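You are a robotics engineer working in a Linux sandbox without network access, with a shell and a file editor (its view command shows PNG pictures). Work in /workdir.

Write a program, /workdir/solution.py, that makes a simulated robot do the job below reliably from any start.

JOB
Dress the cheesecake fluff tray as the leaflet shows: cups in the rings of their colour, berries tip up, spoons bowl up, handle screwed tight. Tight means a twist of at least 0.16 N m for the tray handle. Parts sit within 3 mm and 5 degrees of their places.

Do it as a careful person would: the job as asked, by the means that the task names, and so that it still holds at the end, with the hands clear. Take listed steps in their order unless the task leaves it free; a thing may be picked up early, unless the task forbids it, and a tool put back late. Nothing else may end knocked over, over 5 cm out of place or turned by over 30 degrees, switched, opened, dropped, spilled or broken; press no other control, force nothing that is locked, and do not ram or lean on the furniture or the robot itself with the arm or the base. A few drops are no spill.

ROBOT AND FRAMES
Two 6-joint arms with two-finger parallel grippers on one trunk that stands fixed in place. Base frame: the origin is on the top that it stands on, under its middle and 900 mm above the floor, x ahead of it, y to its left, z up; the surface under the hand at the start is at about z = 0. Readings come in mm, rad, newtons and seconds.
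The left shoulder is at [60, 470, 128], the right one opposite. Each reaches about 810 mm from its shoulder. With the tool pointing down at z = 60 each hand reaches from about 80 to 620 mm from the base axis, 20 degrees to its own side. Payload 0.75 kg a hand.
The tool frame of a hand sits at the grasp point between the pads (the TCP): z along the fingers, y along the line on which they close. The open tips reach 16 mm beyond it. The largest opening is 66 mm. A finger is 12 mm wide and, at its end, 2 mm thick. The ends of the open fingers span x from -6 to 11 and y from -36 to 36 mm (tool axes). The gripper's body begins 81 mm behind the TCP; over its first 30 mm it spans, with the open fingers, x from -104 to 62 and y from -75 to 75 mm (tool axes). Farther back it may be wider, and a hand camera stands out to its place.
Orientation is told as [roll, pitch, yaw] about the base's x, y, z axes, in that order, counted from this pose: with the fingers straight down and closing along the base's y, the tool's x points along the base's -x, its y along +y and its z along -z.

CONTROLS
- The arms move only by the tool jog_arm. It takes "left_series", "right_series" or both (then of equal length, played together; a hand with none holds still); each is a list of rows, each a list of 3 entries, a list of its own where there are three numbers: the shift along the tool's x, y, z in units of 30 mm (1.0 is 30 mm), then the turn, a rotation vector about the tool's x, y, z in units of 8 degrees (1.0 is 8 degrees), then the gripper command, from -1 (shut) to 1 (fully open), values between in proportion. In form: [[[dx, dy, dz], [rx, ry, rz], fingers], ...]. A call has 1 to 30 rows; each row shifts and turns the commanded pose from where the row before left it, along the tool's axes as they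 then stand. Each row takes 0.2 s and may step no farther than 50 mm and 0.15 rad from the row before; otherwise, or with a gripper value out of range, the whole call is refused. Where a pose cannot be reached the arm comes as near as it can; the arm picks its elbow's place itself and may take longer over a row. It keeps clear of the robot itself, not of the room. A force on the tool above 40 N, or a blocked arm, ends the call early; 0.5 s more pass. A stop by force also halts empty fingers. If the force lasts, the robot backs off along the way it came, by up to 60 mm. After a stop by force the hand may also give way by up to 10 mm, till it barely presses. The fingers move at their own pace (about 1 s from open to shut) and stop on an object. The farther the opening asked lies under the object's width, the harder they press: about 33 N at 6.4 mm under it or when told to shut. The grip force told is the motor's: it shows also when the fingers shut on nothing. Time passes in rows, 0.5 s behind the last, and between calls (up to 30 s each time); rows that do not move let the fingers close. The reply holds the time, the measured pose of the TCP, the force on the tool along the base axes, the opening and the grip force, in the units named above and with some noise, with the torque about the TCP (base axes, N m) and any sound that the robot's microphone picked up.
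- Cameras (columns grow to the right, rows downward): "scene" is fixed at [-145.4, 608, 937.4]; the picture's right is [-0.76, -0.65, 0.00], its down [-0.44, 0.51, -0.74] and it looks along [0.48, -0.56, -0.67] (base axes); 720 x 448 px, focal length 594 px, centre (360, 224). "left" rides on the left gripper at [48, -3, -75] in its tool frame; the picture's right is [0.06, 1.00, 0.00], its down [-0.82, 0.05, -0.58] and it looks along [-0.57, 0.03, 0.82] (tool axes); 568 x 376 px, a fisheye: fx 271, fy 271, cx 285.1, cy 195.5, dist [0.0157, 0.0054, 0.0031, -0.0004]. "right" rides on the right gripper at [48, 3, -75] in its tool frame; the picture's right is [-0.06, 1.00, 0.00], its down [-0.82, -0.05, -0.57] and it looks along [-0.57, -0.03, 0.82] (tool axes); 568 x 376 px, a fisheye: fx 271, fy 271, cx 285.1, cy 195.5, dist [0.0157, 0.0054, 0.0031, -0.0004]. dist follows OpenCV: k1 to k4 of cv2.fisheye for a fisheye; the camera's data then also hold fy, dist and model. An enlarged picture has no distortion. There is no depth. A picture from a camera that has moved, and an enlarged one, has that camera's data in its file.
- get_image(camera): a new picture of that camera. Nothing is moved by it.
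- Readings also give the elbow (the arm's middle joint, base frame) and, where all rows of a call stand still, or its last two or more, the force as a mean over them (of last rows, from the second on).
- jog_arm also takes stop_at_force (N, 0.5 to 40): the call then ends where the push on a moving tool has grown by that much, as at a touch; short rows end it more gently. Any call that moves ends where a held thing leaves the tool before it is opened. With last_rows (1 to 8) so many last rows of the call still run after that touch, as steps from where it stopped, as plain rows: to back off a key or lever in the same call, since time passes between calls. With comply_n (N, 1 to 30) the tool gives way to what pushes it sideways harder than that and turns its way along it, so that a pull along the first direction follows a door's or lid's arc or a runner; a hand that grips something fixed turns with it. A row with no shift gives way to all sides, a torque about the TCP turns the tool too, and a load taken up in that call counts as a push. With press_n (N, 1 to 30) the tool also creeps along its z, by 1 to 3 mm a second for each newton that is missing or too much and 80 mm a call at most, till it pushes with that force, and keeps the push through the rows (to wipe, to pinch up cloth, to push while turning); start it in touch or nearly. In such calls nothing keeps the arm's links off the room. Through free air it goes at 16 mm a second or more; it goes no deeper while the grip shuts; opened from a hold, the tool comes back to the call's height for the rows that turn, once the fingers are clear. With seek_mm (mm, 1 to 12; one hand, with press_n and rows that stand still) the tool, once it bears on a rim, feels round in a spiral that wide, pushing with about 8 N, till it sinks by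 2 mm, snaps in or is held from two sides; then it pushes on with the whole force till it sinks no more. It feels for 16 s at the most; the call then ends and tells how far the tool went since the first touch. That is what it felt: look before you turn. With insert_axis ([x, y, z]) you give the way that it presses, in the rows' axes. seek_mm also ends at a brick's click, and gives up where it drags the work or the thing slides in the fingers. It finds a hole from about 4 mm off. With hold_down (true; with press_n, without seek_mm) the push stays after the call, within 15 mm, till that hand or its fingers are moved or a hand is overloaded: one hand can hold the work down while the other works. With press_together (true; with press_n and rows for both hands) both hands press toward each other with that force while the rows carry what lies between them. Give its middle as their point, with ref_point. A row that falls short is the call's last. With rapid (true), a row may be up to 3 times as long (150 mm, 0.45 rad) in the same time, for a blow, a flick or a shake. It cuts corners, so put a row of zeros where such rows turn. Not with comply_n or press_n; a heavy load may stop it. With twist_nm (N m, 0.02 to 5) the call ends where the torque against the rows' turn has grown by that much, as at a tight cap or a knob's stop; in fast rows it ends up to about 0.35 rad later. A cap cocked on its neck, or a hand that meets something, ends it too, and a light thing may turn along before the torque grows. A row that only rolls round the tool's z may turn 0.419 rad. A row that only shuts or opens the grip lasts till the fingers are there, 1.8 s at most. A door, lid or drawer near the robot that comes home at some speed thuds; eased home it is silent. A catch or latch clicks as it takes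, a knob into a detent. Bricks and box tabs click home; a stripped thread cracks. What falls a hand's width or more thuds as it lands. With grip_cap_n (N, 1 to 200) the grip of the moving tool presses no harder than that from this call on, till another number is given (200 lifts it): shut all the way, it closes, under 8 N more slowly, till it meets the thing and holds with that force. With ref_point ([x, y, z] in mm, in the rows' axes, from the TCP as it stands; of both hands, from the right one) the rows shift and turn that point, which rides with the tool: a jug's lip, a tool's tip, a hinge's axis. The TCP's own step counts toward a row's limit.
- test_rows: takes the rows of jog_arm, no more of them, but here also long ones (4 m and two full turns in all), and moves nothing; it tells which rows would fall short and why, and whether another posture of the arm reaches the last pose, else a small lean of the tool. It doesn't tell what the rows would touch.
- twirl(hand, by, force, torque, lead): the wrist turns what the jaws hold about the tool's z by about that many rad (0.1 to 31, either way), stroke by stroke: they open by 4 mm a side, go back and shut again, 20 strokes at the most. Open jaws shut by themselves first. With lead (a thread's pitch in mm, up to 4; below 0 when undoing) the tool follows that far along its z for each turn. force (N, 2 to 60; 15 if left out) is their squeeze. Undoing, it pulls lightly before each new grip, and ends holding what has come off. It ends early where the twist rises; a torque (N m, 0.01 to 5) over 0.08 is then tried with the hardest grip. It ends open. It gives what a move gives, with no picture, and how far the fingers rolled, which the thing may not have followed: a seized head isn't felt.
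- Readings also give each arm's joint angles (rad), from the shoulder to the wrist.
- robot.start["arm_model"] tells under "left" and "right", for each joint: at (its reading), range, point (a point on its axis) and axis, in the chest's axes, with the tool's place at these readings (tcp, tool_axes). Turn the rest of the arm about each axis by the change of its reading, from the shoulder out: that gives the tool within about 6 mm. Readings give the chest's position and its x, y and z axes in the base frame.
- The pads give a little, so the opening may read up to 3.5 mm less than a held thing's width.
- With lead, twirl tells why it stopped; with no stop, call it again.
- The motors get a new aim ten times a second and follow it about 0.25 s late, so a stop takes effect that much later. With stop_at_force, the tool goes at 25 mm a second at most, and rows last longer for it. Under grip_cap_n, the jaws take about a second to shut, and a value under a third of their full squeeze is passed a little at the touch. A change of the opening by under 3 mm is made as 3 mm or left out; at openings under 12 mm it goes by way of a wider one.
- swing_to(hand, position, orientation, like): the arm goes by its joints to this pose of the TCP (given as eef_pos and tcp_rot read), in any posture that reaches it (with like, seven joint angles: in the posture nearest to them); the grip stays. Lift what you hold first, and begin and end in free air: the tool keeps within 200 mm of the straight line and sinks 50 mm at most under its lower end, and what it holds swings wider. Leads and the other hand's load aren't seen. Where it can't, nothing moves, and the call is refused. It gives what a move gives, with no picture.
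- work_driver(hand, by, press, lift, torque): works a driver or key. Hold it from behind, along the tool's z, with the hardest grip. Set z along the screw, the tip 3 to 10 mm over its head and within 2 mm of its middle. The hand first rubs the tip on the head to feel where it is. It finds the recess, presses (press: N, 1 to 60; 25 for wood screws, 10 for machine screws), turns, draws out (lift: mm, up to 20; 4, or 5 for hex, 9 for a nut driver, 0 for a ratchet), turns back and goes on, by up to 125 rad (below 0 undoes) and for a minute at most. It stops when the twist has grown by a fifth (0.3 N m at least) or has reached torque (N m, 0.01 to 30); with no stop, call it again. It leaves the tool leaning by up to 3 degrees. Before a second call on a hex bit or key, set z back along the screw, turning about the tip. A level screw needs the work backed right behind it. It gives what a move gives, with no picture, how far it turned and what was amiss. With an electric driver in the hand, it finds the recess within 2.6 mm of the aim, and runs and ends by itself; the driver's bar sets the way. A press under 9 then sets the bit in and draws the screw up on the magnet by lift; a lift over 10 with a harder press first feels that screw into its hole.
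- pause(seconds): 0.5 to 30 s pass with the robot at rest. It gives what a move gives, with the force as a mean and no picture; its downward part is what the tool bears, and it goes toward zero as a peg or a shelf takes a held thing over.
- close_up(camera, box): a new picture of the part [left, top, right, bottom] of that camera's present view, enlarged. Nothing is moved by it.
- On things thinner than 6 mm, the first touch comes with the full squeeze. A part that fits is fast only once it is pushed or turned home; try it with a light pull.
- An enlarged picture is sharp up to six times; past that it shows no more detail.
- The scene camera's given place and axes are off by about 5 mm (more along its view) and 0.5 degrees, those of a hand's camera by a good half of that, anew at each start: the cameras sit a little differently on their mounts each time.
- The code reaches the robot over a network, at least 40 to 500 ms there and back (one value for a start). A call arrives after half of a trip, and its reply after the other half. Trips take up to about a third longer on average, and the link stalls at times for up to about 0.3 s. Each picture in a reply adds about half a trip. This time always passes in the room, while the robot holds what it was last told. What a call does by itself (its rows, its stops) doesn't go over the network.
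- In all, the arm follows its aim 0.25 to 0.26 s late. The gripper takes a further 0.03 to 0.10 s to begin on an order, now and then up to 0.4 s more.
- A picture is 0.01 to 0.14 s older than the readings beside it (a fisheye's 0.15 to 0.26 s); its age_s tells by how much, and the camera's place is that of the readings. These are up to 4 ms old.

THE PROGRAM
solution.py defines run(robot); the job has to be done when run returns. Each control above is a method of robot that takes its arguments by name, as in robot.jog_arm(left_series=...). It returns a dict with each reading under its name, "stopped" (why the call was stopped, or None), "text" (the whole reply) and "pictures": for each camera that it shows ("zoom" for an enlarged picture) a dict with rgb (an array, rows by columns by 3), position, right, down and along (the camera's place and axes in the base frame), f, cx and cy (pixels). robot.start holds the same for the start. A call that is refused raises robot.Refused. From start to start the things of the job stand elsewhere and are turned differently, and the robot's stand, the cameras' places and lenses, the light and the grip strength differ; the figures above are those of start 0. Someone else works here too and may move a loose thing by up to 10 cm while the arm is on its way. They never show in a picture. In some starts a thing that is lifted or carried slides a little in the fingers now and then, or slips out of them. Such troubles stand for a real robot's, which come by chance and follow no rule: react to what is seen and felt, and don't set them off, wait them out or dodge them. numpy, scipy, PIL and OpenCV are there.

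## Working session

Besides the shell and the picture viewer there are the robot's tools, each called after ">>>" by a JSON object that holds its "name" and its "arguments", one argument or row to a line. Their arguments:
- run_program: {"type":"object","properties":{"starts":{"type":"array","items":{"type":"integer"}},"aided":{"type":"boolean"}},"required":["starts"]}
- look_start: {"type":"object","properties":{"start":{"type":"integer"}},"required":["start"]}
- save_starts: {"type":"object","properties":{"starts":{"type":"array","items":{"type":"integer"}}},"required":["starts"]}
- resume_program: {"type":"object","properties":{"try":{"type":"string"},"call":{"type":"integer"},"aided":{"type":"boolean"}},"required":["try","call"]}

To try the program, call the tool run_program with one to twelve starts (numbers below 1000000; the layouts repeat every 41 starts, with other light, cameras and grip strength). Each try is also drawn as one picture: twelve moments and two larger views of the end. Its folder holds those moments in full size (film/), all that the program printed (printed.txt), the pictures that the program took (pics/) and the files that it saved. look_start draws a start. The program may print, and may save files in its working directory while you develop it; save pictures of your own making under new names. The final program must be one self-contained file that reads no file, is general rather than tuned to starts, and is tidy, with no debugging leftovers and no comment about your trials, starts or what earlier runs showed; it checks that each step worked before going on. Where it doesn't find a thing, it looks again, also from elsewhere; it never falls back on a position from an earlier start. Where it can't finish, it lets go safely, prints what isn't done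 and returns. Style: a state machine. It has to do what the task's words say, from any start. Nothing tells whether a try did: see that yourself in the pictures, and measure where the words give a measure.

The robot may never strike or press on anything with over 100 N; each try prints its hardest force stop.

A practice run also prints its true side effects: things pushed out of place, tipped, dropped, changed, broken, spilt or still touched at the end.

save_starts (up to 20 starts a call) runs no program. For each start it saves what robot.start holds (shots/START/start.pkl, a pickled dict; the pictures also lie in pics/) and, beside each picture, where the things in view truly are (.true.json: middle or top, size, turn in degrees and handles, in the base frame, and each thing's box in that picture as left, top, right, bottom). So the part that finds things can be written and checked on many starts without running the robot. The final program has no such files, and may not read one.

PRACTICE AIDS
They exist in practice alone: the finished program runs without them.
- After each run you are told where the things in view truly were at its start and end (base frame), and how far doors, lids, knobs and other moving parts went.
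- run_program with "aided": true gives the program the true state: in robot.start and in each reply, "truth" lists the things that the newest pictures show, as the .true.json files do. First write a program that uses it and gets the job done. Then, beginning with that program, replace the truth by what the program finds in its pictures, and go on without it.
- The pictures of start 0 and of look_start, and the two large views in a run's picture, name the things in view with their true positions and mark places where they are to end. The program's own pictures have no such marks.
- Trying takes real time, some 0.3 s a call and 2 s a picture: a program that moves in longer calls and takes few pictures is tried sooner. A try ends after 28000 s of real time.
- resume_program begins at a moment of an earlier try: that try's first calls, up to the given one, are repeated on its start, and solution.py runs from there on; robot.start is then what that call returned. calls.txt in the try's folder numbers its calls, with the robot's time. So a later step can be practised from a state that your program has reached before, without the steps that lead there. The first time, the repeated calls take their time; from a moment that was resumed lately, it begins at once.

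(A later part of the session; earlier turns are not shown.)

>>> {"name": "run_program", "arguments": {
  "starts": [13,16,20,21,22,23,24,25,26,27],
  "aided": true
}}

```text
start 13: the program ran to its end; ended at 2568 s after 1113 calls; force stops 0; side effects: none; picture: runs/026_start13/film.png
truly, at the start (base frame, mm): round serving tray middle [325.0, 40.0, 87.0], turned -90.0 degrees; vanilla fluff cup middle [430.0, 360.0, 98.0], turned -90.0 degrees; strawberry fluff cup middle [335.0, 255.0, 98.0], turned -90.0 degrees; cocoa fluff cup middle [240.0, 360.0, 98.0], turned -90.0 degrees; vanilla fluff cup middle [240.0, 255.0, 98.0], turned -90.0 degrees; strawberry fluff cup middle [335.0, 360.0, 98.0], turned -90.0 degrees; cocoa fluff cup middle [430.0, 255.0, 98.0], turned -90.0 degrees; tasting spoon middle [435.0, -144.0, 116.0], turned -90.0 degrees; tasting spoon middle [435.0, -178.0, 116.0], turned -90.0 degrees; tasting spoon middle [435.0, -212.0, 116.0], turned -90.0 degrees; tasting spoon middle [435.0, -246.0, 116.0], turned -90.0 degrees; tasting spoon middle [435.0, -280.0, 116.0], turned -90.0 degrees; tasting spoon middle [435.0, -314.0, 116.0], turned -90.0 degrees; garnish berry middle [345.0, -161.0, 81.0], turned -90.0 degrees; garnish berry middle [346.0, -222.0, 81.0], turned -20.0 degrees; garnish berry middle [345.0, -284.0, 81.0], turned 50.0 degrees
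truly, at the end (base frame, mm): round serving tray middle [325.0, 41.0, 87.0], turned -90.0 degrees; vanilla fluff cup middle [325.0, 120.0, 107.0], turned -120.0 degrees; strawberry fluff cup middle [255.0, 82.0, 107.0], turned -76.0 degrees; cocoa fluff cup middle [394.0, 80.0, 107.0], turned -101.0 degrees; vanilla fluff cup middle [325.0, -38.0, 107.0], turned -90.0 degrees; strawberry fluff cup middle [394.0, 1.0, 107.0], turned -120.0 degrees; cocoa fluff cup middle [256.0, 1.0, 107.0], turned -130.0 degrees; tasting spoon middle [373.0, -332.0, 65.0], turned -23.0 degrees; tasting spoon middle [279.0, -128.0, 66.0], turned 51.0 degrees; tasting spoon middle [109.0, -160.0, 2.0], turned -49.0 degrees; tasting spoon middle [98.0, -188.0, 2.0], turned 129.0 degrees; tasting spoon middle [168.0, -84.0, 2.0], turned 0.0 degrees; tasting spoon middle [140.0, -77.0, 2.0], turned -16.0 degrees; garnish berry middle [257.0, 2.0, 150.0], turned -61.0 degrees; garnish berry middle [395.0, 2.0, 150.0], turned -11.0 degrees; garnish berry middle [255.0, 82.0, 150.0], turned 90.0 degrees
[197] The cup is not where it should be.
[501] In carry: the right arm was stopped in row 4 (right hand): the held thing left the tool; the commanded pose is now the measured one.
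[502] In carry: the fingers do not hold the berry.
[797] The berry sits 2.2 mm off.
[797] The berry sits 2.5 mm off.
[1053] The berry sits 2.1 mm off.
[1113] Not done: spoon, spoon, spoon, spoon, spoon, spoon.
[1113] wall 3528 cpu 779 {'start': (1, 0), 'jog_arm': (685, 1836), 'get_image': (326, 422), 'close_up': (102, 138)}

start 16: the program ran to its end; ended at 1923 s after 1160 calls; force stops 0; side effects: none; picture: runs/026_start16/film.png
truly, at the start (base frame, mm): round serving tray middle [325.0, 40.0, 87.0], turned -90.0 degrees; vanilla fluff cup middle [430.0, 360.0, 98.0], turned -90.0 degrees; strawberry fluff cup middle [335.0, 255.0, 98.0], turned -90.0 degrees; cocoa fluff cup middle [240.0, 360.0, 98.0], turned -90.0 degrees; vanilla fluff cup middle [240.0, 255.0, 98.0], turned -90.0 degrees; strawberry fluff cup middle [335.0, 360.0, 98.0], turned -90.0 degrees; cocoa fluff cup middle [430.0, 255.0, 98.0], turned -90.0 degrees; tasting spoon middle [435.0, -144.0, 116.0], turned -90.0 degrees; tasting spoon middle [435.0, -178.0, 116.0], turned -90.0 degrees; tasting spoon middle [435.0, -212.0, 116.0], turned -90.0 degrees; tasting spoon middle [435.0, -246.0, 116.0], turned -90.0 degrees; tasting spoon middle [435.0, -280.0, 116.0], turned -90.0 degrees; tasting spoon middle [435.0, -314.0, 116.0], turned -90.0 degrees; garnish berry middle [345.0, -161.0, 81.0], turned -90.0 degrees; garnish berry middle [346.0, -222.0, 81.0], turned -20.0 degrees; garnish berry middle [345.0, -284.0, 81.0], turned 50.0 degrees
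truly, at the end (base frame, mm): round serving tray middle [325.0, 41.0, 87.0], turned -90.0 degrees; vanilla fluff cup middle [325.0, 120.0, 107.0], turned -120.0 degrees; strawberry fluff cup middle [255.0, 80.0, 107.0], turned -101.0 degrees; cocoa fluff cup middle [394.0, 80.0, 107.0], turned -101.0 degrees; vanilla fluff cup middle [325.0, -40.0, 107.0], turned -90.0 degrees; strawberry fluff cup middle [393.0, 0.0, 107.0], turned -120.0 degrees; cocoa fluff cup middle [255.0, 0.0, 107.0], turned -130.0 degrees; tasting spoon middle [273.0, -47.0, 134.0], turned -91.0 degrees; tasting spoon middle [377.0, -51.0, 134.0], turned -90.0 degrees; tasting spoon middle [221.0, 42.0, 134.0], turned -90.0 degrees; tasting spoon middle [429.0, 43.0, 134.0], turned -91.0 degrees; tasting spoon middle [272.0, 132.0, 134.0], turned -91.0 degrees; tasting spoon middle [377.0, 133.0, 134.0], turned -90.0 degrees; garnish berry middle [324.0, -39.0, 150.0], turned -120.0 degrees; garnish berry middle [393.0, 0.0, 150.0], turned 25.0 degrees; garnish berry middle [257.0, 84.0, 150.0], turned 70.0 degrees
[233] In lower: the spoon does not go into its seat.
[261] The spoon sits 5.7 mm off.
[299] The spoon sits 4.3 mm off.
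[509] The berry is not where it should be.
[681] The berry sits 2.8 mm off.
[681] The berry sits 2.3 mm off.
[691] The berry is not where it should be.
[693] The berry is not where it should be.
[873] The berry is not where it should be.
[929] The berry sits 2.3 mm off.
[929] The berry sits 1.9 mm off.
[1160] The tray is dressed.
[1160] wall 2656 cpu 287 {'start': (1, 0), 'jog_arm': (693, 1461), 'get_image': (253, 338), 'close_up': (214, 310)}

start 20: the program ran to its end; ended at 1583 s after 1103 calls; force stops 0; side effects: none; picture: runs/026_start20/film.png
truly, at the start (base frame, mm): round serving tray middle [325.0, -10.0, 87.0], turned -90.0 degrees; vanilla fluff cup middle [430.0, 310.0, 98.0], turned -90.0 degrees; strawberry fluff cup middle [335.0, 205.0, 98.0], turned -90.0 degrees; cocoa fluff cup middle [240.0, 310.0, 98.0], turned -90.0 degrees; vanilla fluff cup middle [240.0, 205.0, 98.0], turned -90.0 degrees; strawberry fluff cup middle [335.0, 310.0, 98.0], turned -90.0 degrees; cocoa fluff cup middle [430.0, 205.0, 98.0], turned -90.0 degrees; tasting spoon middle [435.0, -194.0, 116.0], turned -90.0 degrees; tasting spoon middle [435.0, -228.0, 116.0], turned -90.0 degrees; tasting spoon middle [435.0, -262.0, 116.0], turned -90.0 degrees; tasting spoon middle [435.0, -296.0, 116.0], turned -90.0 degrees; tasting spoon middle [435.0, -330.0, 116.0], turned -90.0 degrees; tasting spoon middle [435.0, -364.0, 116.0], turned -90.0 degrees; garnish berry middle [345.0, -211.0, 81.0], turned -90.0 degrees; garnish berry middle [345.0, -272.0, 81.0], turned -20.0 degrees; garnish berry middle [345.0, -334.0, 81.0], turned 50.0 degrees
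truly, at the end (base frame, mm): round serving tray middle [324.0, -10.0, 87.0], turned -90.0 degrees; vanilla fluff cup middle [325.0, 70.0, 107.0], turned -141.0 degrees; strawberry fluff cup middle [256.0, 30.0, 107.0], turned -121.0 degrees; cocoa fluff cup middle [255.0, -50.0, 107.0], turned -110.0 degrees; vanilla fluff cup middle [325.0, -91.0, 107.0], turned -90.0 degrees; strawberry fluff cup middle [393.0, -50.0, 107.0], turned -130.0 degrees; cocoa fluff cup middle [394.0, 30.0, 107.0], turned -100.0 degrees; tasting spoon middle [273.0, -100.0, 134.0], turned -91.0 degrees; tasting spoon middle [376.0, -98.0, 134.0], turned -92.0 degrees; tasting spoon middle [220.0, -9.0, 134.0], turned -90.0 degrees; tasting spoon middle [428.0, -10.0, 134.0], turned -91.0 degrees; tasting spoon middle [273.0, 83.0, 134.0], turned -90.0 degrees; tasting spoon middle [377.0, 82.0, 134.0], turned -92.0 degrees; garnish berry middle [324.0, -91.0, 150.0], turned -121.0 degrees; garnish berry middle [255.0, -49.0, 150.0], turned 40.0 degrees; garnish berry middle [255.0, 30.0, 150.0], turned 69.0 degrees
[354] The spoon sits 6.9 mm off.
[437] The spoon sits 5.2 mm off.
[470] The spoon sits 3.3 mm off.
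[530] The spoon sits 2.3 mm off.
[818] The berry sits 2.9 mm off.
[1103] The tray is dressed.
[1103] wall 2428 cpu 229 {'start': (1, 0), 'jog_arm': (552, 1210), 'get_image': (337, 452), 'close_up': (214, 323)}

start 21: the program ran to its end; ended at 2373 s after 1611 calls; force stops 0; side effects: none; picture: runs/026_start21/film.png
truly, at the start (base frame, mm): round serving tray middle [325.0, 40.0, 87.0], turned -90.0 degrees; vanilla fluff cup middle [430.0, 360.0, 98.0], turned -90.0 degrees; strawberry fluff cup middle [335.0, 255.0, 98.0], turned -90.0 degrees; cocoa fluff cup middle [240.0, 360.0, 98.0], turned -90.0 degrees; vanilla fluff cup middle [240.0, 255.0, 98.0], turned -90.0 degrees; strawberry fluff cup middle [335.0, 360.0, 98.0], turned -90.0 degrees; cocoa fluff cup middle [430.0, 255.0, 98.0], turned -90.0 degrees; tasting spoon middle [435.0, -144.0, 116.0], turned -90.0 degrees; tasting spoon middle [435.0, -178.0, 116.0], turned -90.0 degrees; tasting spoon middle [435.0, -212.0, 116.0], turned -90.0 degrees; tasting spoon middle [435.0, -246.0, 116.0], turned -90.0 degrees; tasting spoon middle [435.0, -280.0, 116.0], turned -90.0 degrees; tasting spoon middle [435.0, -314.0, 116.0], turned -90.0 degrees; garnish berry middle [345.0, -161.0, 81.0], turned -90.0 degrees; garnish berry middle [346.0, -222.0, 81.0], turned -20.0 degrees; garnish berry middle [345.0, -284.0, 81.0], turned 50.0 degrees
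truly, at the end (base frame, mm): round serving tray middle [334.0, 48.0, 87.0], turned -88.0 degrees; vanilla fluff cup middle [331.0, 127.0, 107.0], turned -126.0 degrees; strawberry fluff cup middle [263.0, 86.0, 107.0], turned -99.0 degrees; cocoa fluff cup middle [401.0, 90.0, 107.0], turned -108.0 degrees; vanilla fluff cup middle [336.0, -32.0, 107.0], turned -88.0 degrees; strawberry fluff cup middle [403.0, 10.0, 107.0], turned -118.0 degrees; cocoa fluff cup middle [265.0, 5.0, 107.0], turned -135.0 degrees; tasting spoon middle [455.0, -133.0, 115.0], turned -90.0 degrees; tasting spoon middle [456.0, -166.0, 115.0], turned -87.0 degrees; tasting spoon middle [398.0, -101.0, 68.0], turned 129.0 degrees; tasting spoon middle [370.0, -121.0, 66.0], turned 120.0 degrees; tasting spoon middle [430.0, -145.0, 66.0], turned 76.0 degrees; tasting spoon middle [318.0, -90.0, 66.0], turned 105.0 degrees; garnish berry middle [335.0, -32.0, 150.0], turned -87.0 degrees; garnish berry middle [404.0, 10.0, 150.0], turned -8.0 degrees; garnish berry middle [264.0, 87.0, 150.0], turned 88.0 degrees
[181] The cup is not where it should be.
[512] The spoon is not where it should be.
[512] In grip: the fingers did not close on the spoon.
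[602] The berry is not where it should be.
[602] The handle is not where it should be.
[750] In release: the right arm cannot reach a pose it needs.
[1079] The berry sits 4.3 mm off.
[1079] The berry sits 3.1 mm off.
[1091] The berry is not where it should be.
[1205] The berry is not where it should be.
[1275] The berry sits 2.8 mm off.
[1275] The berry sits 4.1 mm off.
[1611] Not done: spoon, spoon, spoon, spoon, spoon, spoon.
[1611] wall 3702 cpu 669 {'start': (1, 0), 'jog_arm': (778, 1781), 'get_image': (675, 744), 'close_up': (158, 183)}

start 22: the program ran to its end; ended at 1938 s after 1219 calls; force stops 0; side effects: none; picture: runs/026_start22/film.png
truly, at the start (base frame, mm): round serving tray middle [325.0, -10.0, 87.0], turned -90.0 degrees; vanilla fluff cup middle [430.0, 310.0, 98.0], turned -90.0 degrees; strawberry fluff cup middle [335.0, 205.0, 98.0], turned -90.0 degrees; cocoa fluff cup middle [240.0, 310.0, 98.0], turned -90.0 degrees; vanilla fluff cup middle [240.0, 205.0, 98.0], turned -90.0 degrees; strawberry fluff cup middle [335.0, 310.0, 98.0], turned -90.0 degrees; cocoa fluff cup middle [430.0, 205.0, 98.0], turned -90.0 degrees; tasting spoon middle [435.0, -194.0, 116.0], turned -90.0 degrees; tasting spoon middle [435.0, -228.0, 116.0], turned -90.0 degrees; tasting spoon middle [435.0, -262.0, 116.0], turned -90.0 degrees; tasting spoon middle [435.0, -296.0, 116.0], turned -90.0 degrees; tasting spoon middle [435.0, -330.0, 116.0], turned -90.0 degrees; tasting spoon middle [435.0, -364.0, 116.0], turned -90.0 degrees; garnish berry middle [345.0, -211.0, 81.0], turned -90.0 degrees; garnish berry middle [345.0, -272.0, 81.0], turned -20.0 degrees; garnish berry middle [345.0, -334.0, 81.0], turned 50.0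 degrees
truly, at the end (base frame, mm): round serving tray middle [324.0, -11.0, 87.0], turned -90.0 degrees; vanilla fluff cup middle [325.0, 69.0, 107.0], turned -141.0 degrees; strawberry fluff cup middle [255.0, 29.0, 107.0], turned -121.0 degrees; cocoa fluff cup middle [255.0, -52.0, 107.0], turned -108.0 degrees; vanilla fluff cup middle [325.0, -91.0, 107.0], turned -89.0 degrees; strawberry fluff cup middle [394.0, -51.0, 107.0], turned -130.0 degrees; cocoa fluff cup middle [394.0, 29.0, 107.0], turned -101.0 degrees; tasting spoon middle [271.0, -100.0, 134.0], turned -90.0 degrees; tasting spoon middle [375.0, -101.0, 134.0], turned -91.0 degrees; tasting spoon middle [219.0, -11.0, 134.0], turned -90.0 degrees; tasting spoon middle [427.0, -10.0, 134.0], turned -91.0 degrees; tasting spoon middle [272.0, 77.0, 134.0], turned -90.0 degrees; tasting spoon middle [376.0, 81.0, 134.0], turned -90.0 degrees; garnish berry middle [324.0, -92.0, 150.0], turned -111.0 degrees; garnish berry middle [256.0, -51.0, 150.0], turned 39.0 degrees; garnish berry middle [257.0, 29.0, 150.0], turned 71.0 degrees
[298] In lower: the spoon does not go into its seat.
[410] In lower: the spoon does not go into its seat.
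[640] The berry sits 2.5 mm off.
[640] The berry sits 3.5 mm off.
[650] The berry is not where it should be.
[652] The berry is not where it should be.
[765] The berry sits 1.9 mm off.
[765] The berry sits 2.1 mm off.
[765] The berry sits 3.4 mm off.
[876] The berry is not where it should be.
[937] The berry sits 1.9 mm off.
[939] The berry is not where it should be.
[941] The berry is not where it should be.
[1219] The tray is dressed.
[1219] wall 2825 cpu 296 {'start': (1, 0), 'jog_arm': (682, 1522), 'get_image': (312, 417), 'close_up': (225, 330)}

start 23: the program ran to its end; ended at 2036 s after 1123 calls; force stops 0; side effects: none; picture: runs/026_start23/film.png
truly, at the start (base frame, mm): round serving tray middle [325.0, -10.0, 87.0], turned -90.0 degrees; vanilla fluff cup middle [430.0, 310.0, 98.0], turned -90.0 degrees; strawberry fluff cup middle [335.0, 205.0, 98.0], turned -90.0 degrees; cocoa fluff cup middle [240.0, 310.0, 98.0], turned -90.0 degrees; vanilla fluff cup middle [240.0, 205.0, 98.0], turned -90.0 degrees; strawberry fluff cup middle [335.0, 310.0, 98.0], turned -90.0 degrees; cocoa fluff cup middle [430.0, 205.0, 98.0], turned -90.0 degrees; tasting spoon middle [435.0, -194.0, 116.0], turned -90.0 degrees; tasting spoon middle [435.0, -228.0, 116.0], turned -90.0 degrees; tasting spoon middle [435.0, -262.0, 116.0], turned -90.0 degrees; tasting spoon middle [435.0, -296.0, 116.0], turned -90.0 degrees; tasting spoon middle [435.0, -330.0, 116.0], turned -90.0 degrees; tasting spoon middle [435.0, -364.0, 116.0], turned -90.0 degrees; garnish berry middle [345.0, -211.0, 81.0], turned -90.0 degrees; garnish berry middle [345.0, -272.0, 81.0], turned -20.0 degrees; garnish berry middle [345.0, -334.0, 81.0],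 turned 50.0 degrees
truly, at the end (base frame, mm): round serving tray middle [326.0, -9.0, 87.0], turned -90.0 degrees; vanilla fluff cup middle [327.0, 70.0, 107.0], turned -140.0 degrees; strawberry fluff cup middle [257.0, 32.0, 107.0], turned -120.0 degrees; cocoa fluff cup middle [256.0, -48.0, 107.0], turned -111.0 degrees; vanilla fluff cup middle [325.0, -89.0, 107.0], turned -100.0 degrees; strawberry fluff cup middle [395.0, -50.0, 107.0], turned -129.0 degrees; cocoa fluff cup middle [395.0, 31.0, 107.0], turned -101.0 degrees; tasting spoon middle [275.0, -99.0, 134.0], turned -91.0 degrees; tasting spoon middle [378.0, -97.0, 134.0], turned -91.0 degrees; tasting spoon middle [222.0, -8.0, 134.0], turned -91.0 degrees; tasting spoon middle [430.0, -7.0, 134.0], turned -90.0 degrees; tasting spoon middle [274.0, 79.0, 134.0], turned -91.0 degrees; tasting spoon middle [378.0, 83.0, 134.0], turned -91.0 degrees; garnish berry middle [258.0, -47.0, 150.0], turned -33.0 degrees; garnish berry middle [395.0, -48.0, 150.0], turned 10.0 degrees; garnish berry middle [257.0, 33.0, 150.0], turned 70.0 degrees
[95] The cup is not where it should be.
[467] In carry: the right arm was stopped in row 7 (right hand): the held thing left the tool; the commanded pose is now the measured one.
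[840] The spoon sits 6.0 mm off.
[840] The berry sits 1.9 mm off.
[940] The berry is not where it should be.
[942] The berry is not where it should be.
[1027] The berry is not where it should be.
[1029] The berry is not where it should be.
[1123] The tray is dressed.
[1123] wall 2773 cpu 323 {'start': (1, 0), 'jog_arm': (655, 1497), 'get_image': (245, 349), 'close_up': (223, 348)}

start 24: the program ran to its end; ended at 2841 s after 1489 calls; force stops 0; side effects: none; picture: runs/026_start24/film.png
truly, at the start (base frame, mm): round serving tray middle [325.0, -10.0, 87.0], turned -90.0 degrees; vanilla fluff cup middle [430.0, 310.0, 98.0], turned -90.0 degrees; strawberry fluff cup middle [335.0, 205.0, 98.0], turned -90.0 degrees; cocoa fluff cup middle [240.0, 310.0, 98.0], turned -90.0 degrees; vanilla fluff cup middle [240.0, 205.0, 98.0], turned -90.0 degrees; strawberry fluff cup middle [335.0, 310.0, 98.0], turned -90.0 degrees; cocoa fluff cup middle [430.0, 205.0, 98.0], turned -90.0 degrees; tasting spoon middle [435.0, -194.0, 116.0], turned -90.0 degrees; tasting spoon middle [435.0, -228.0, 116.0], turned -90.0 degrees; tasting spoon middle [435.0, -262.0, 116.0], turned -90.0 degrees; tasting spoon middle [435.0, -296.0, 116.0], turned -90.0 degrees; tasting spoon middle [435.0, -330.0, 116.0], turned -90.0 degrees; tasting spoon middle [435.0, -364.0, 116.0], turned -90.0 degrees; garnish berry middle [345.0, -211.0, 81.0], turned -90.0 degrees; garnish berry middle [345.0, -272.0, 81.0], turned -20.0 degrees; garnish berry middle [345.0, -334.0, 81.0], turned 50.0 degrees
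truly, at the end (base frame, mm): round serving tray middle [323.0, -11.0, 87.0], turned -90.0 degrees; vanilla fluff cup middle [325.0, 69.0, 107.0], turned -140.0 degrees; strawberry fluff cup middle [255.0, 29.0, 107.0], turned -120.0 degrees; cocoa fluff cup middle [255.0, -50.0, 107.0], turned -111.0 degrees; vanilla fluff cup middle [324.0, -91.0, 107.0], turned -90.0 degrees; strawberry fluff cup middle [393.0, -50.0, 107.0], turned -130.0 degrees; cocoa fluff cup middle [393.0, 30.0, 107.0], turned -100.0 degrees; tasting spoon middle [271.0, -98.0, 134.0], turned -91.0 degrees; tasting spoon middle [374.0, -101.0, 134.0], turned -91.0 degrees; tasting spoon middle [219.0, -10.0, 134.0], turned -91.0 degrees; tasting spoon middle [427.0, -13.0, 134.0], turned -92.0 degrees; tasting spoon middle [272.0, 82.0, 134.0], turned -89.0 degrees; tasting spoon middle [376.0, 81.0, 134.0], turned -90.0 degrees; garnish berry middle [393.0, -50.0, 150.0], turned -1.0 degrees; garnish berry middle [323.0, -90.0, 150.0], turned 123.0 degrees; garnish berry middle [254.0, 31.0, 150.0], turned 70.0 degrees
[292] In lower: the spoon does not go into its seat.
[306] In lower: the spoon does not go into its seat.
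[318] In lower: the spoon does not go into its seat.
[376] The spoon sits 6.1 mm off.
[543] In carry: the right arm was stopped in row 6 (right hand): the held thing left the tool; the commanded pose is now the measured one.
[544] In carry: the fingers do not hold the berry.
[601] In carry: the right arm was stopped in row 5 (right hand): the held thing left the tool; the commanded pose is now the measured one.
[834] The berry sits 2.3 mm off.
[834] The berry sits 2.5 mm off.
[834] The berry sits 2.4 mm off.
[844] The berry is not where it should be.
[846] The berry is not where it should be.
[950] The berry sits 2.6 mm off.
[950] The berry sits 2.5 mm off.
[1036] The berry is not where it should be.
[1038] The berry is not where it should be.
[1120] The berry sits 2.4 mm off.
[1120] The berry sits 2.1 mm off.
[1122] The berry is not where it should be.
[1224] The berry sits 2.1 mm off.
[1232] The berry is not where it should be.
[1326] In lower: the handle does not go into its seat.
[1489] The tray is dressed.
[1489] wall 3616 cpu 376 {'start': (1, 0), 'jog_arm': (902, 2094), 'get_image': (283, 410), 'close_up': (304, 471)}

start 25: the program ran to its end; ended at 1570 s after 1019 calls; force stops 0; side effects: none; picture: runs/026_start25/film.png
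truly, at the start (base frame, mm): round serving tray middle [325.0, -10.0, 87.0], turned -90.0 degrees; vanilla fluff cup middle [430.0, 310.0, 98.0], turned -90.0 degrees; strawberry fluff cup middle [335.0, 205.0, 98.0], turned -90.0 degrees; cocoa fluff cup middle [240.0, 310.0, 98.0], turned -90.0 degrees; vanilla fluff cup middle [240.0, 205.0, 98.0], turned -90.0 degrees; strawberry fluff cup middle [335.0, 310.0, 98.0], turned -90.0 degrees; cocoa fluff cup middle [430.0, 205.0, 98.0], turned -90.0 degrees; tasting spoon middle [435.0, -194.0, 116.0], turned -90.0 degrees; tasting spoon middle [435.0, -228.0, 116.0], turned -90.0 degrees; tasting spoon middle [435.0, -262.0, 116.0], turned -90.0 degrees; tasting spoon middle [435.0, -296.0, 116.0], turned -90.0 degrees; tasting spoon middle [435.0, -330.0, 116.0], turned -90.0 degrees; tasting spoon middle [435.0, -364.0, 116.0], turned -90.0 degrees; garnish berry middle [345.0, -211.0, 81.0], turned -90.0 degrees; garnish berry middle [345.0, -272.0, 81.0], turned -20.0 degrees; garnish berry middle [345.0, -334.0, 81.0], turned 50.0 degrees
truly, at the end (base frame, mm): round serving tray middle [323.0, -13.0, 87.0], turned -90.0 degrees; vanilla fluff cup middle [324.0, 68.0, 107.0], turned -141.0 degrees; strawberry fluff cup middle [253.0, 28.0, 107.0], turned -120.0 degrees; cocoa fluff cup middle [254.0, -53.0, 107.0], turned -111.0 degrees; vanilla fluff cup middle [323.0, -92.0, 107.0], turned -90.0 degrees; strawberry fluff cup middle [392.0, -53.0, 107.0], turned -130.0 degrees; cocoa fluff cup middle [393.0, 27.0, 107.0], turned -109.0 degrees; tasting spoon middle [270.0, -102.0, 134.0], turned -91.0 degrees; tasting spoon middle [375.0, -101.0, 134.0], turned -91.0 degrees; tasting spoon middle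 [219.0, -10.0, 134.0], turned -90.0 degrees; tasting spoon middle [427.0, -11.0, 134.0], turned -90.0 degrees; tasting spoon middle [271.0, 80.0, 134.0], turned -91.0 degrees; tasting spoon middle [375.0, 79.0, 134.0], turned -90.0 degrees; garnish berry middle [323.0, -92.0, 150.0], turned -112.0 degrees; garnish berry middle [255.0, -51.0, 150.0], turned 38.0 degrees; garnish berry middle [253.0, 29.0, 150.0], turned 70.0 degrees
[316] In lower: the spoon does not go into its seat.
[394] In lower: the spoon does not go into its seat.
[641] The spoon sits 3.6 mm off.
[641] The berry sits 3.6 mm off.
[641] The berry sits 2.1 mm off.
[651] The berry is not where it should be.
[653] The berry is not where it should be.
[805] The spoon sits 0.1 mm off.
[1019] The tray is dressed.
[1019] wall 2226 cpu 235 {'start': (1, 0), 'jog_arm': (649, 1266), 'get_image': (204, 274), 'close_up': (166, 238)}

start 26: the program ran to its end; ended at 2385 s after 1344 calls; force stops 0; side effects: none; picture: runs/026_start26/film.png
truly, at the start (base frame, mm): round serving tray middle [325.0, -10.0, 87.0], turned -90.0 degrees; vanilla fluff cup middle [430.0, 310.0, 98.0], turned -90.0 degrees; strawberry fluff cup middle [335.0, 205.0, 98.0], turned -90.0 degrees; cocoa fluff cup middle [240.0, 310.0, 98.0], turned -90.0 degrees; vanilla fluff cup middle [240.0, 205.0, 98.0], turned -90.0 degrees; strawberry fluff cup middle [335.0, 310.0, 98.0], turned -90.0 degrees; cocoa fluff cup middle [430.0, 205.0, 98.0], turned -90.0 degrees; tasting spoon middle [435.0, -194.0, 116.0], turned -90.0 degrees; tasting spoon middle [435.0, -228.0, 116.0], turned -90.0 degrees; tasting spoon middle [435.0, -262.0, 116.0], turned -90.0 degrees; tasting spoon middle [435.0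, -296.0, 116.0], turned -90.0 degrees; tasting spoon middle [435.0, -330.0, 116.0], turned -90.0 degrees; tasting spoon middle [435.0, -364.0, 116.0], turned -90.0 degrees; garnish berry middle [345.0, -210.0, 81.0], turned -90.0 degrees; garnish berry middle [346.0, -272.0, 81.0], turned -20.0 degrees; garnish berry middle [345.0, -333.0, 81.0], turned 50.0 degrees
truly, at the end (base frame, mm): round serving tray middle [323.0, -13.0, 87.0], turned -90.0 degrees; vanilla fluff cup middle [325.0, 67.0, 107.0], turned -140.0 degrees; strawberry fluff cup middle [255.0, 28.0, 107.0], turned -120.0 degrees; cocoa fluff cup middle [254.0, -53.0, 107.0], turned -110.0 degrees; vanilla fluff cup middle [324.0, -94.0, 107.0], turned -100.0 degrees; strawberry fluff cup middle [393.0, -53.0, 107.0], turned -124.0 degrees; cocoa fluff cup middle [393.0, 27.0, 107.0], turned -100.0 degrees; tasting spoon middle [271.0, -104.0, 134.0], turned -91.0 degrees; tasting spoon middle [375.0, -105.0, 134.0], turned -91.0 degrees; tasting spoon middle [220.0, -10.0, 134.0], turned -90.0 degrees; tasting spoon middle [428.0, -11.0, 134.0], turned -90.0 degrees; tasting spoon middle [272.0, 80.0, 134.0], turned -90.0 degrees; tasting spoon middle [376.0, 79.0, 134.0], turned -91.0 degrees; garnish berry middle [324.0, -95.0, 150.0], turned -121.0 degrees; garnish berry middle [254.0, -52.0, 150.0], turned 40.0 degrees; garnish berry middle [255.0, 27.0, 150.0], turned 70.0 degrees
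[133] The cup is not where it should be.
[705] The berry sits 2.3 mm off.
[770] The berry sits 2.3 mm off.
[833] The berry sits 1.9 mm off.
[1121] The berry sits 1.9 mm off.
[1212] The berry is not where it should be.
[1214] The berry is not where it should be.
[1344] The tray is dressed.
[1344] wall 3230 cpu 325 {'start': (1, 0), 'jog_arm': (635, 1601), 'get_image': (423, 617), 'close_up': (286, 455)}

start 27: the program ran to its end; ended at 2140 s after 1244 calls; force stops 0; side effects: none; picture: runs/026_start27/film.png
truly, at the start (base frame, mm): round serving tray middle [325.0, -10.0, 87.0], turned -90.0 degrees; vanilla fluff cup middle [430.0, 310.0, 98.0], turned -90.0 degrees; strawberry fluff cup middle [335.0, 205.0, 98.0], turned -90.0 degrees; cocoa fluff cup middle [240.0, 310.0, 98.0], turned -90.0 degrees; vanilla fluff cup middle [240.0, 205.0, 98.0], turned -90.0 degrees; strawberry fluff cup middle [335.0, 310.0, 98.0], turned -90.0 degrees; cocoa fluff cup middle [430.0, 205.0, 98.0], turned -90.0 degrees; tasting spoon middle [435.0, -194.0, 116.0], turned -90.0 degrees; tasting spoon middle [435.0, -228.0, 116.0], turned -90.0 degrees; tasting spoon middle [435.0, -262.0, 116.0], turned -90.0 degrees; tasting spoon middle [435.0, -296.0, 116.0], turned -90.0 degrees; tasting spoon middle [435.0, -330.0, 116.0], turned -90.0 degrees; tasting spoon middle [435.0, -364.0, 116.0], turned -90.0 degrees; garnish berry middle [345.0, -211.0, 81.0], turned -90.0 degrees; garnish berry middle [345.0, -272.0, 81.0], turned -20.0 degrees; garnish berry middle [345.0, -334.0, 81.0], turned 50.0 degrees
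truly, at the end (base frame, mm): round serving tray middle [327.0, -7.0, 87.0], turned -90.0 degrees; vanilla fluff cup middle [326.0, 73.0, 107.0], turned -140.0 degrees; strawberry fluff cup middle [257.0, 33.0, 107.0], turned -120.0 degrees; cocoa fluff cup middle [257.0, -48.0, 107.0], turned -121.0 degrees; vanilla fluff cup middle [327.0, -88.0, 107.0], turned -90.0 degrees; strawberry fluff cup middle [396.0, -48.0, 107.0], turned -127.0 degrees; cocoa fluff cup middle [396.0, 33.0, 107.0], turned -100.0 degrees; tasting spoon middle [275.0, -95.0, 134.0], turned -90.0 degrees; tasting spoon middle [380.0, -97.0, 134.0], turned -92.0 degrees; tasting spoon middle [224.0, -7.0, 134.0], turned -91.0 degrees; tasting spoon middle [276.0, 83.0, 134.0], turned -91.0 degrees; tasting spoon middle [432.0, -7.0, 134.0], turned -92.0 degrees; tasting spoon middle [379.0, 85.0, 134.0], turned -91.0 degrees; garnish berry middle [327.0, -87.0, 150.0], turned -121.0 degrees; garnish berry middle [259.0, -46.0, 150.0], turned 51.0 degrees; garnish berry middle [258.0, 34.0, 150.0], turned 72.0 degrees
[246] The spoon sits 3.0 mm off.
[276] The spoon sits 2.4 mm off.
[337] The spoon sits 2.7 mm off.
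[365] The spoon sits 5.3 mm off.
[394] The spoon sits 5.2 mm off.
[422] The spoon sits 2.5 mm off.
[511] The spoon sits 2.7 mm off.
[810] The spoon sits 5.5 mm off.
[810] The berry sits 2.2 mm off.
[810] The berry sits 2.1 mm off.
[1086] The berry is not where it should be.
[1142] The berry sits 2.1 mm off.
[1144] The berry is not where it should be.
[1146] The berry is not where it should be.
[1244] The tray is dressed.
[1244] wall 2950 cpu 286 {'start': (1, 0), 'jog_arm': (772, 1713), 'get_image': (228, 334), 'close_up': (244, 375)}
```

```bash
cd /workdir && ls && ls runs | tail -30 && wc -l src/* && ls dev
```

```text
data
dev
pics
runs
shots
solution.py
src
src_022
src_023
src_024
src_026
start0
023_start7
023_start8
024_start10
024_start12
024_start2
024_start3
024_start4
024_start5
024_start6
024_start7
025_start13
025_start14
025_start15
025_start16
025_start17
025_start18
025_start2
025_start20
025_start21
025_start7
026_start13
026_start16
026_start20
026_start21
026_start22
026_start23
026_start24
026_start25
026_start26
026_start27
   126 src/10_geometry.py
   141 src/20_view.py
   322 src/30_arm.py
   117 src/40_tray.py
   307 src/45_shapes.py
   186 src/47_scan.py
   174 src/50_room.py
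   368 src/60_parts.py
   811 src/70_job.py
  2552 total
a1.py
a2.py
a3.py
a4.py
a5.py
a6.py
a7.py
a8.py
a9.py
base.py
bds.py
berr.py
bori.py
bori2.py
bori3.py
bori4.py
bori5.py
bplace.py
brel.py
brel2.py
bseq.py
bseq2.py
bshape.py
bshape2.py
bshape3.py
build.sh
bview.py
cal.py
cam.py
cast.py
cast2.py
drop_a.py
drop_b.py
drops.py
dry.py
ds.py
e1.py
e2.py
e3.py
ed.py
f1.py
f2.py
ft.py
grain.py
j5.py
kin.py
kv.py
lf.py
lint.py
lv.py
mc.py
mc2.sh
mk.sh
mkds.py
mont.py
moved.py
nt.sh
o1.py
o2.py
p.sh
pics.py
pnp.py
pnp_006_start0.pkl
pnp_006_start2.pkl
pnp_008_start0.pkl
py.sh
r4.py
r5.py
reach_key.py
replay0.py
rz.py
s009.py
scores.py
scr.py
seeds.py
seeds2.py
seq.py
show.py
sl.py
snap.py
sol.py
sp.py
spgrip.py
sppitch.py
spscan.py
spseq.py
spstat.py
t1.py
t2.py
tap.py
tl.py
tr.py
trace.py
x1.py
x2.py
x3.py
x3b.py
x4.py
x5.py
x6.py
x7.py
x8.py
z8.pkl
```

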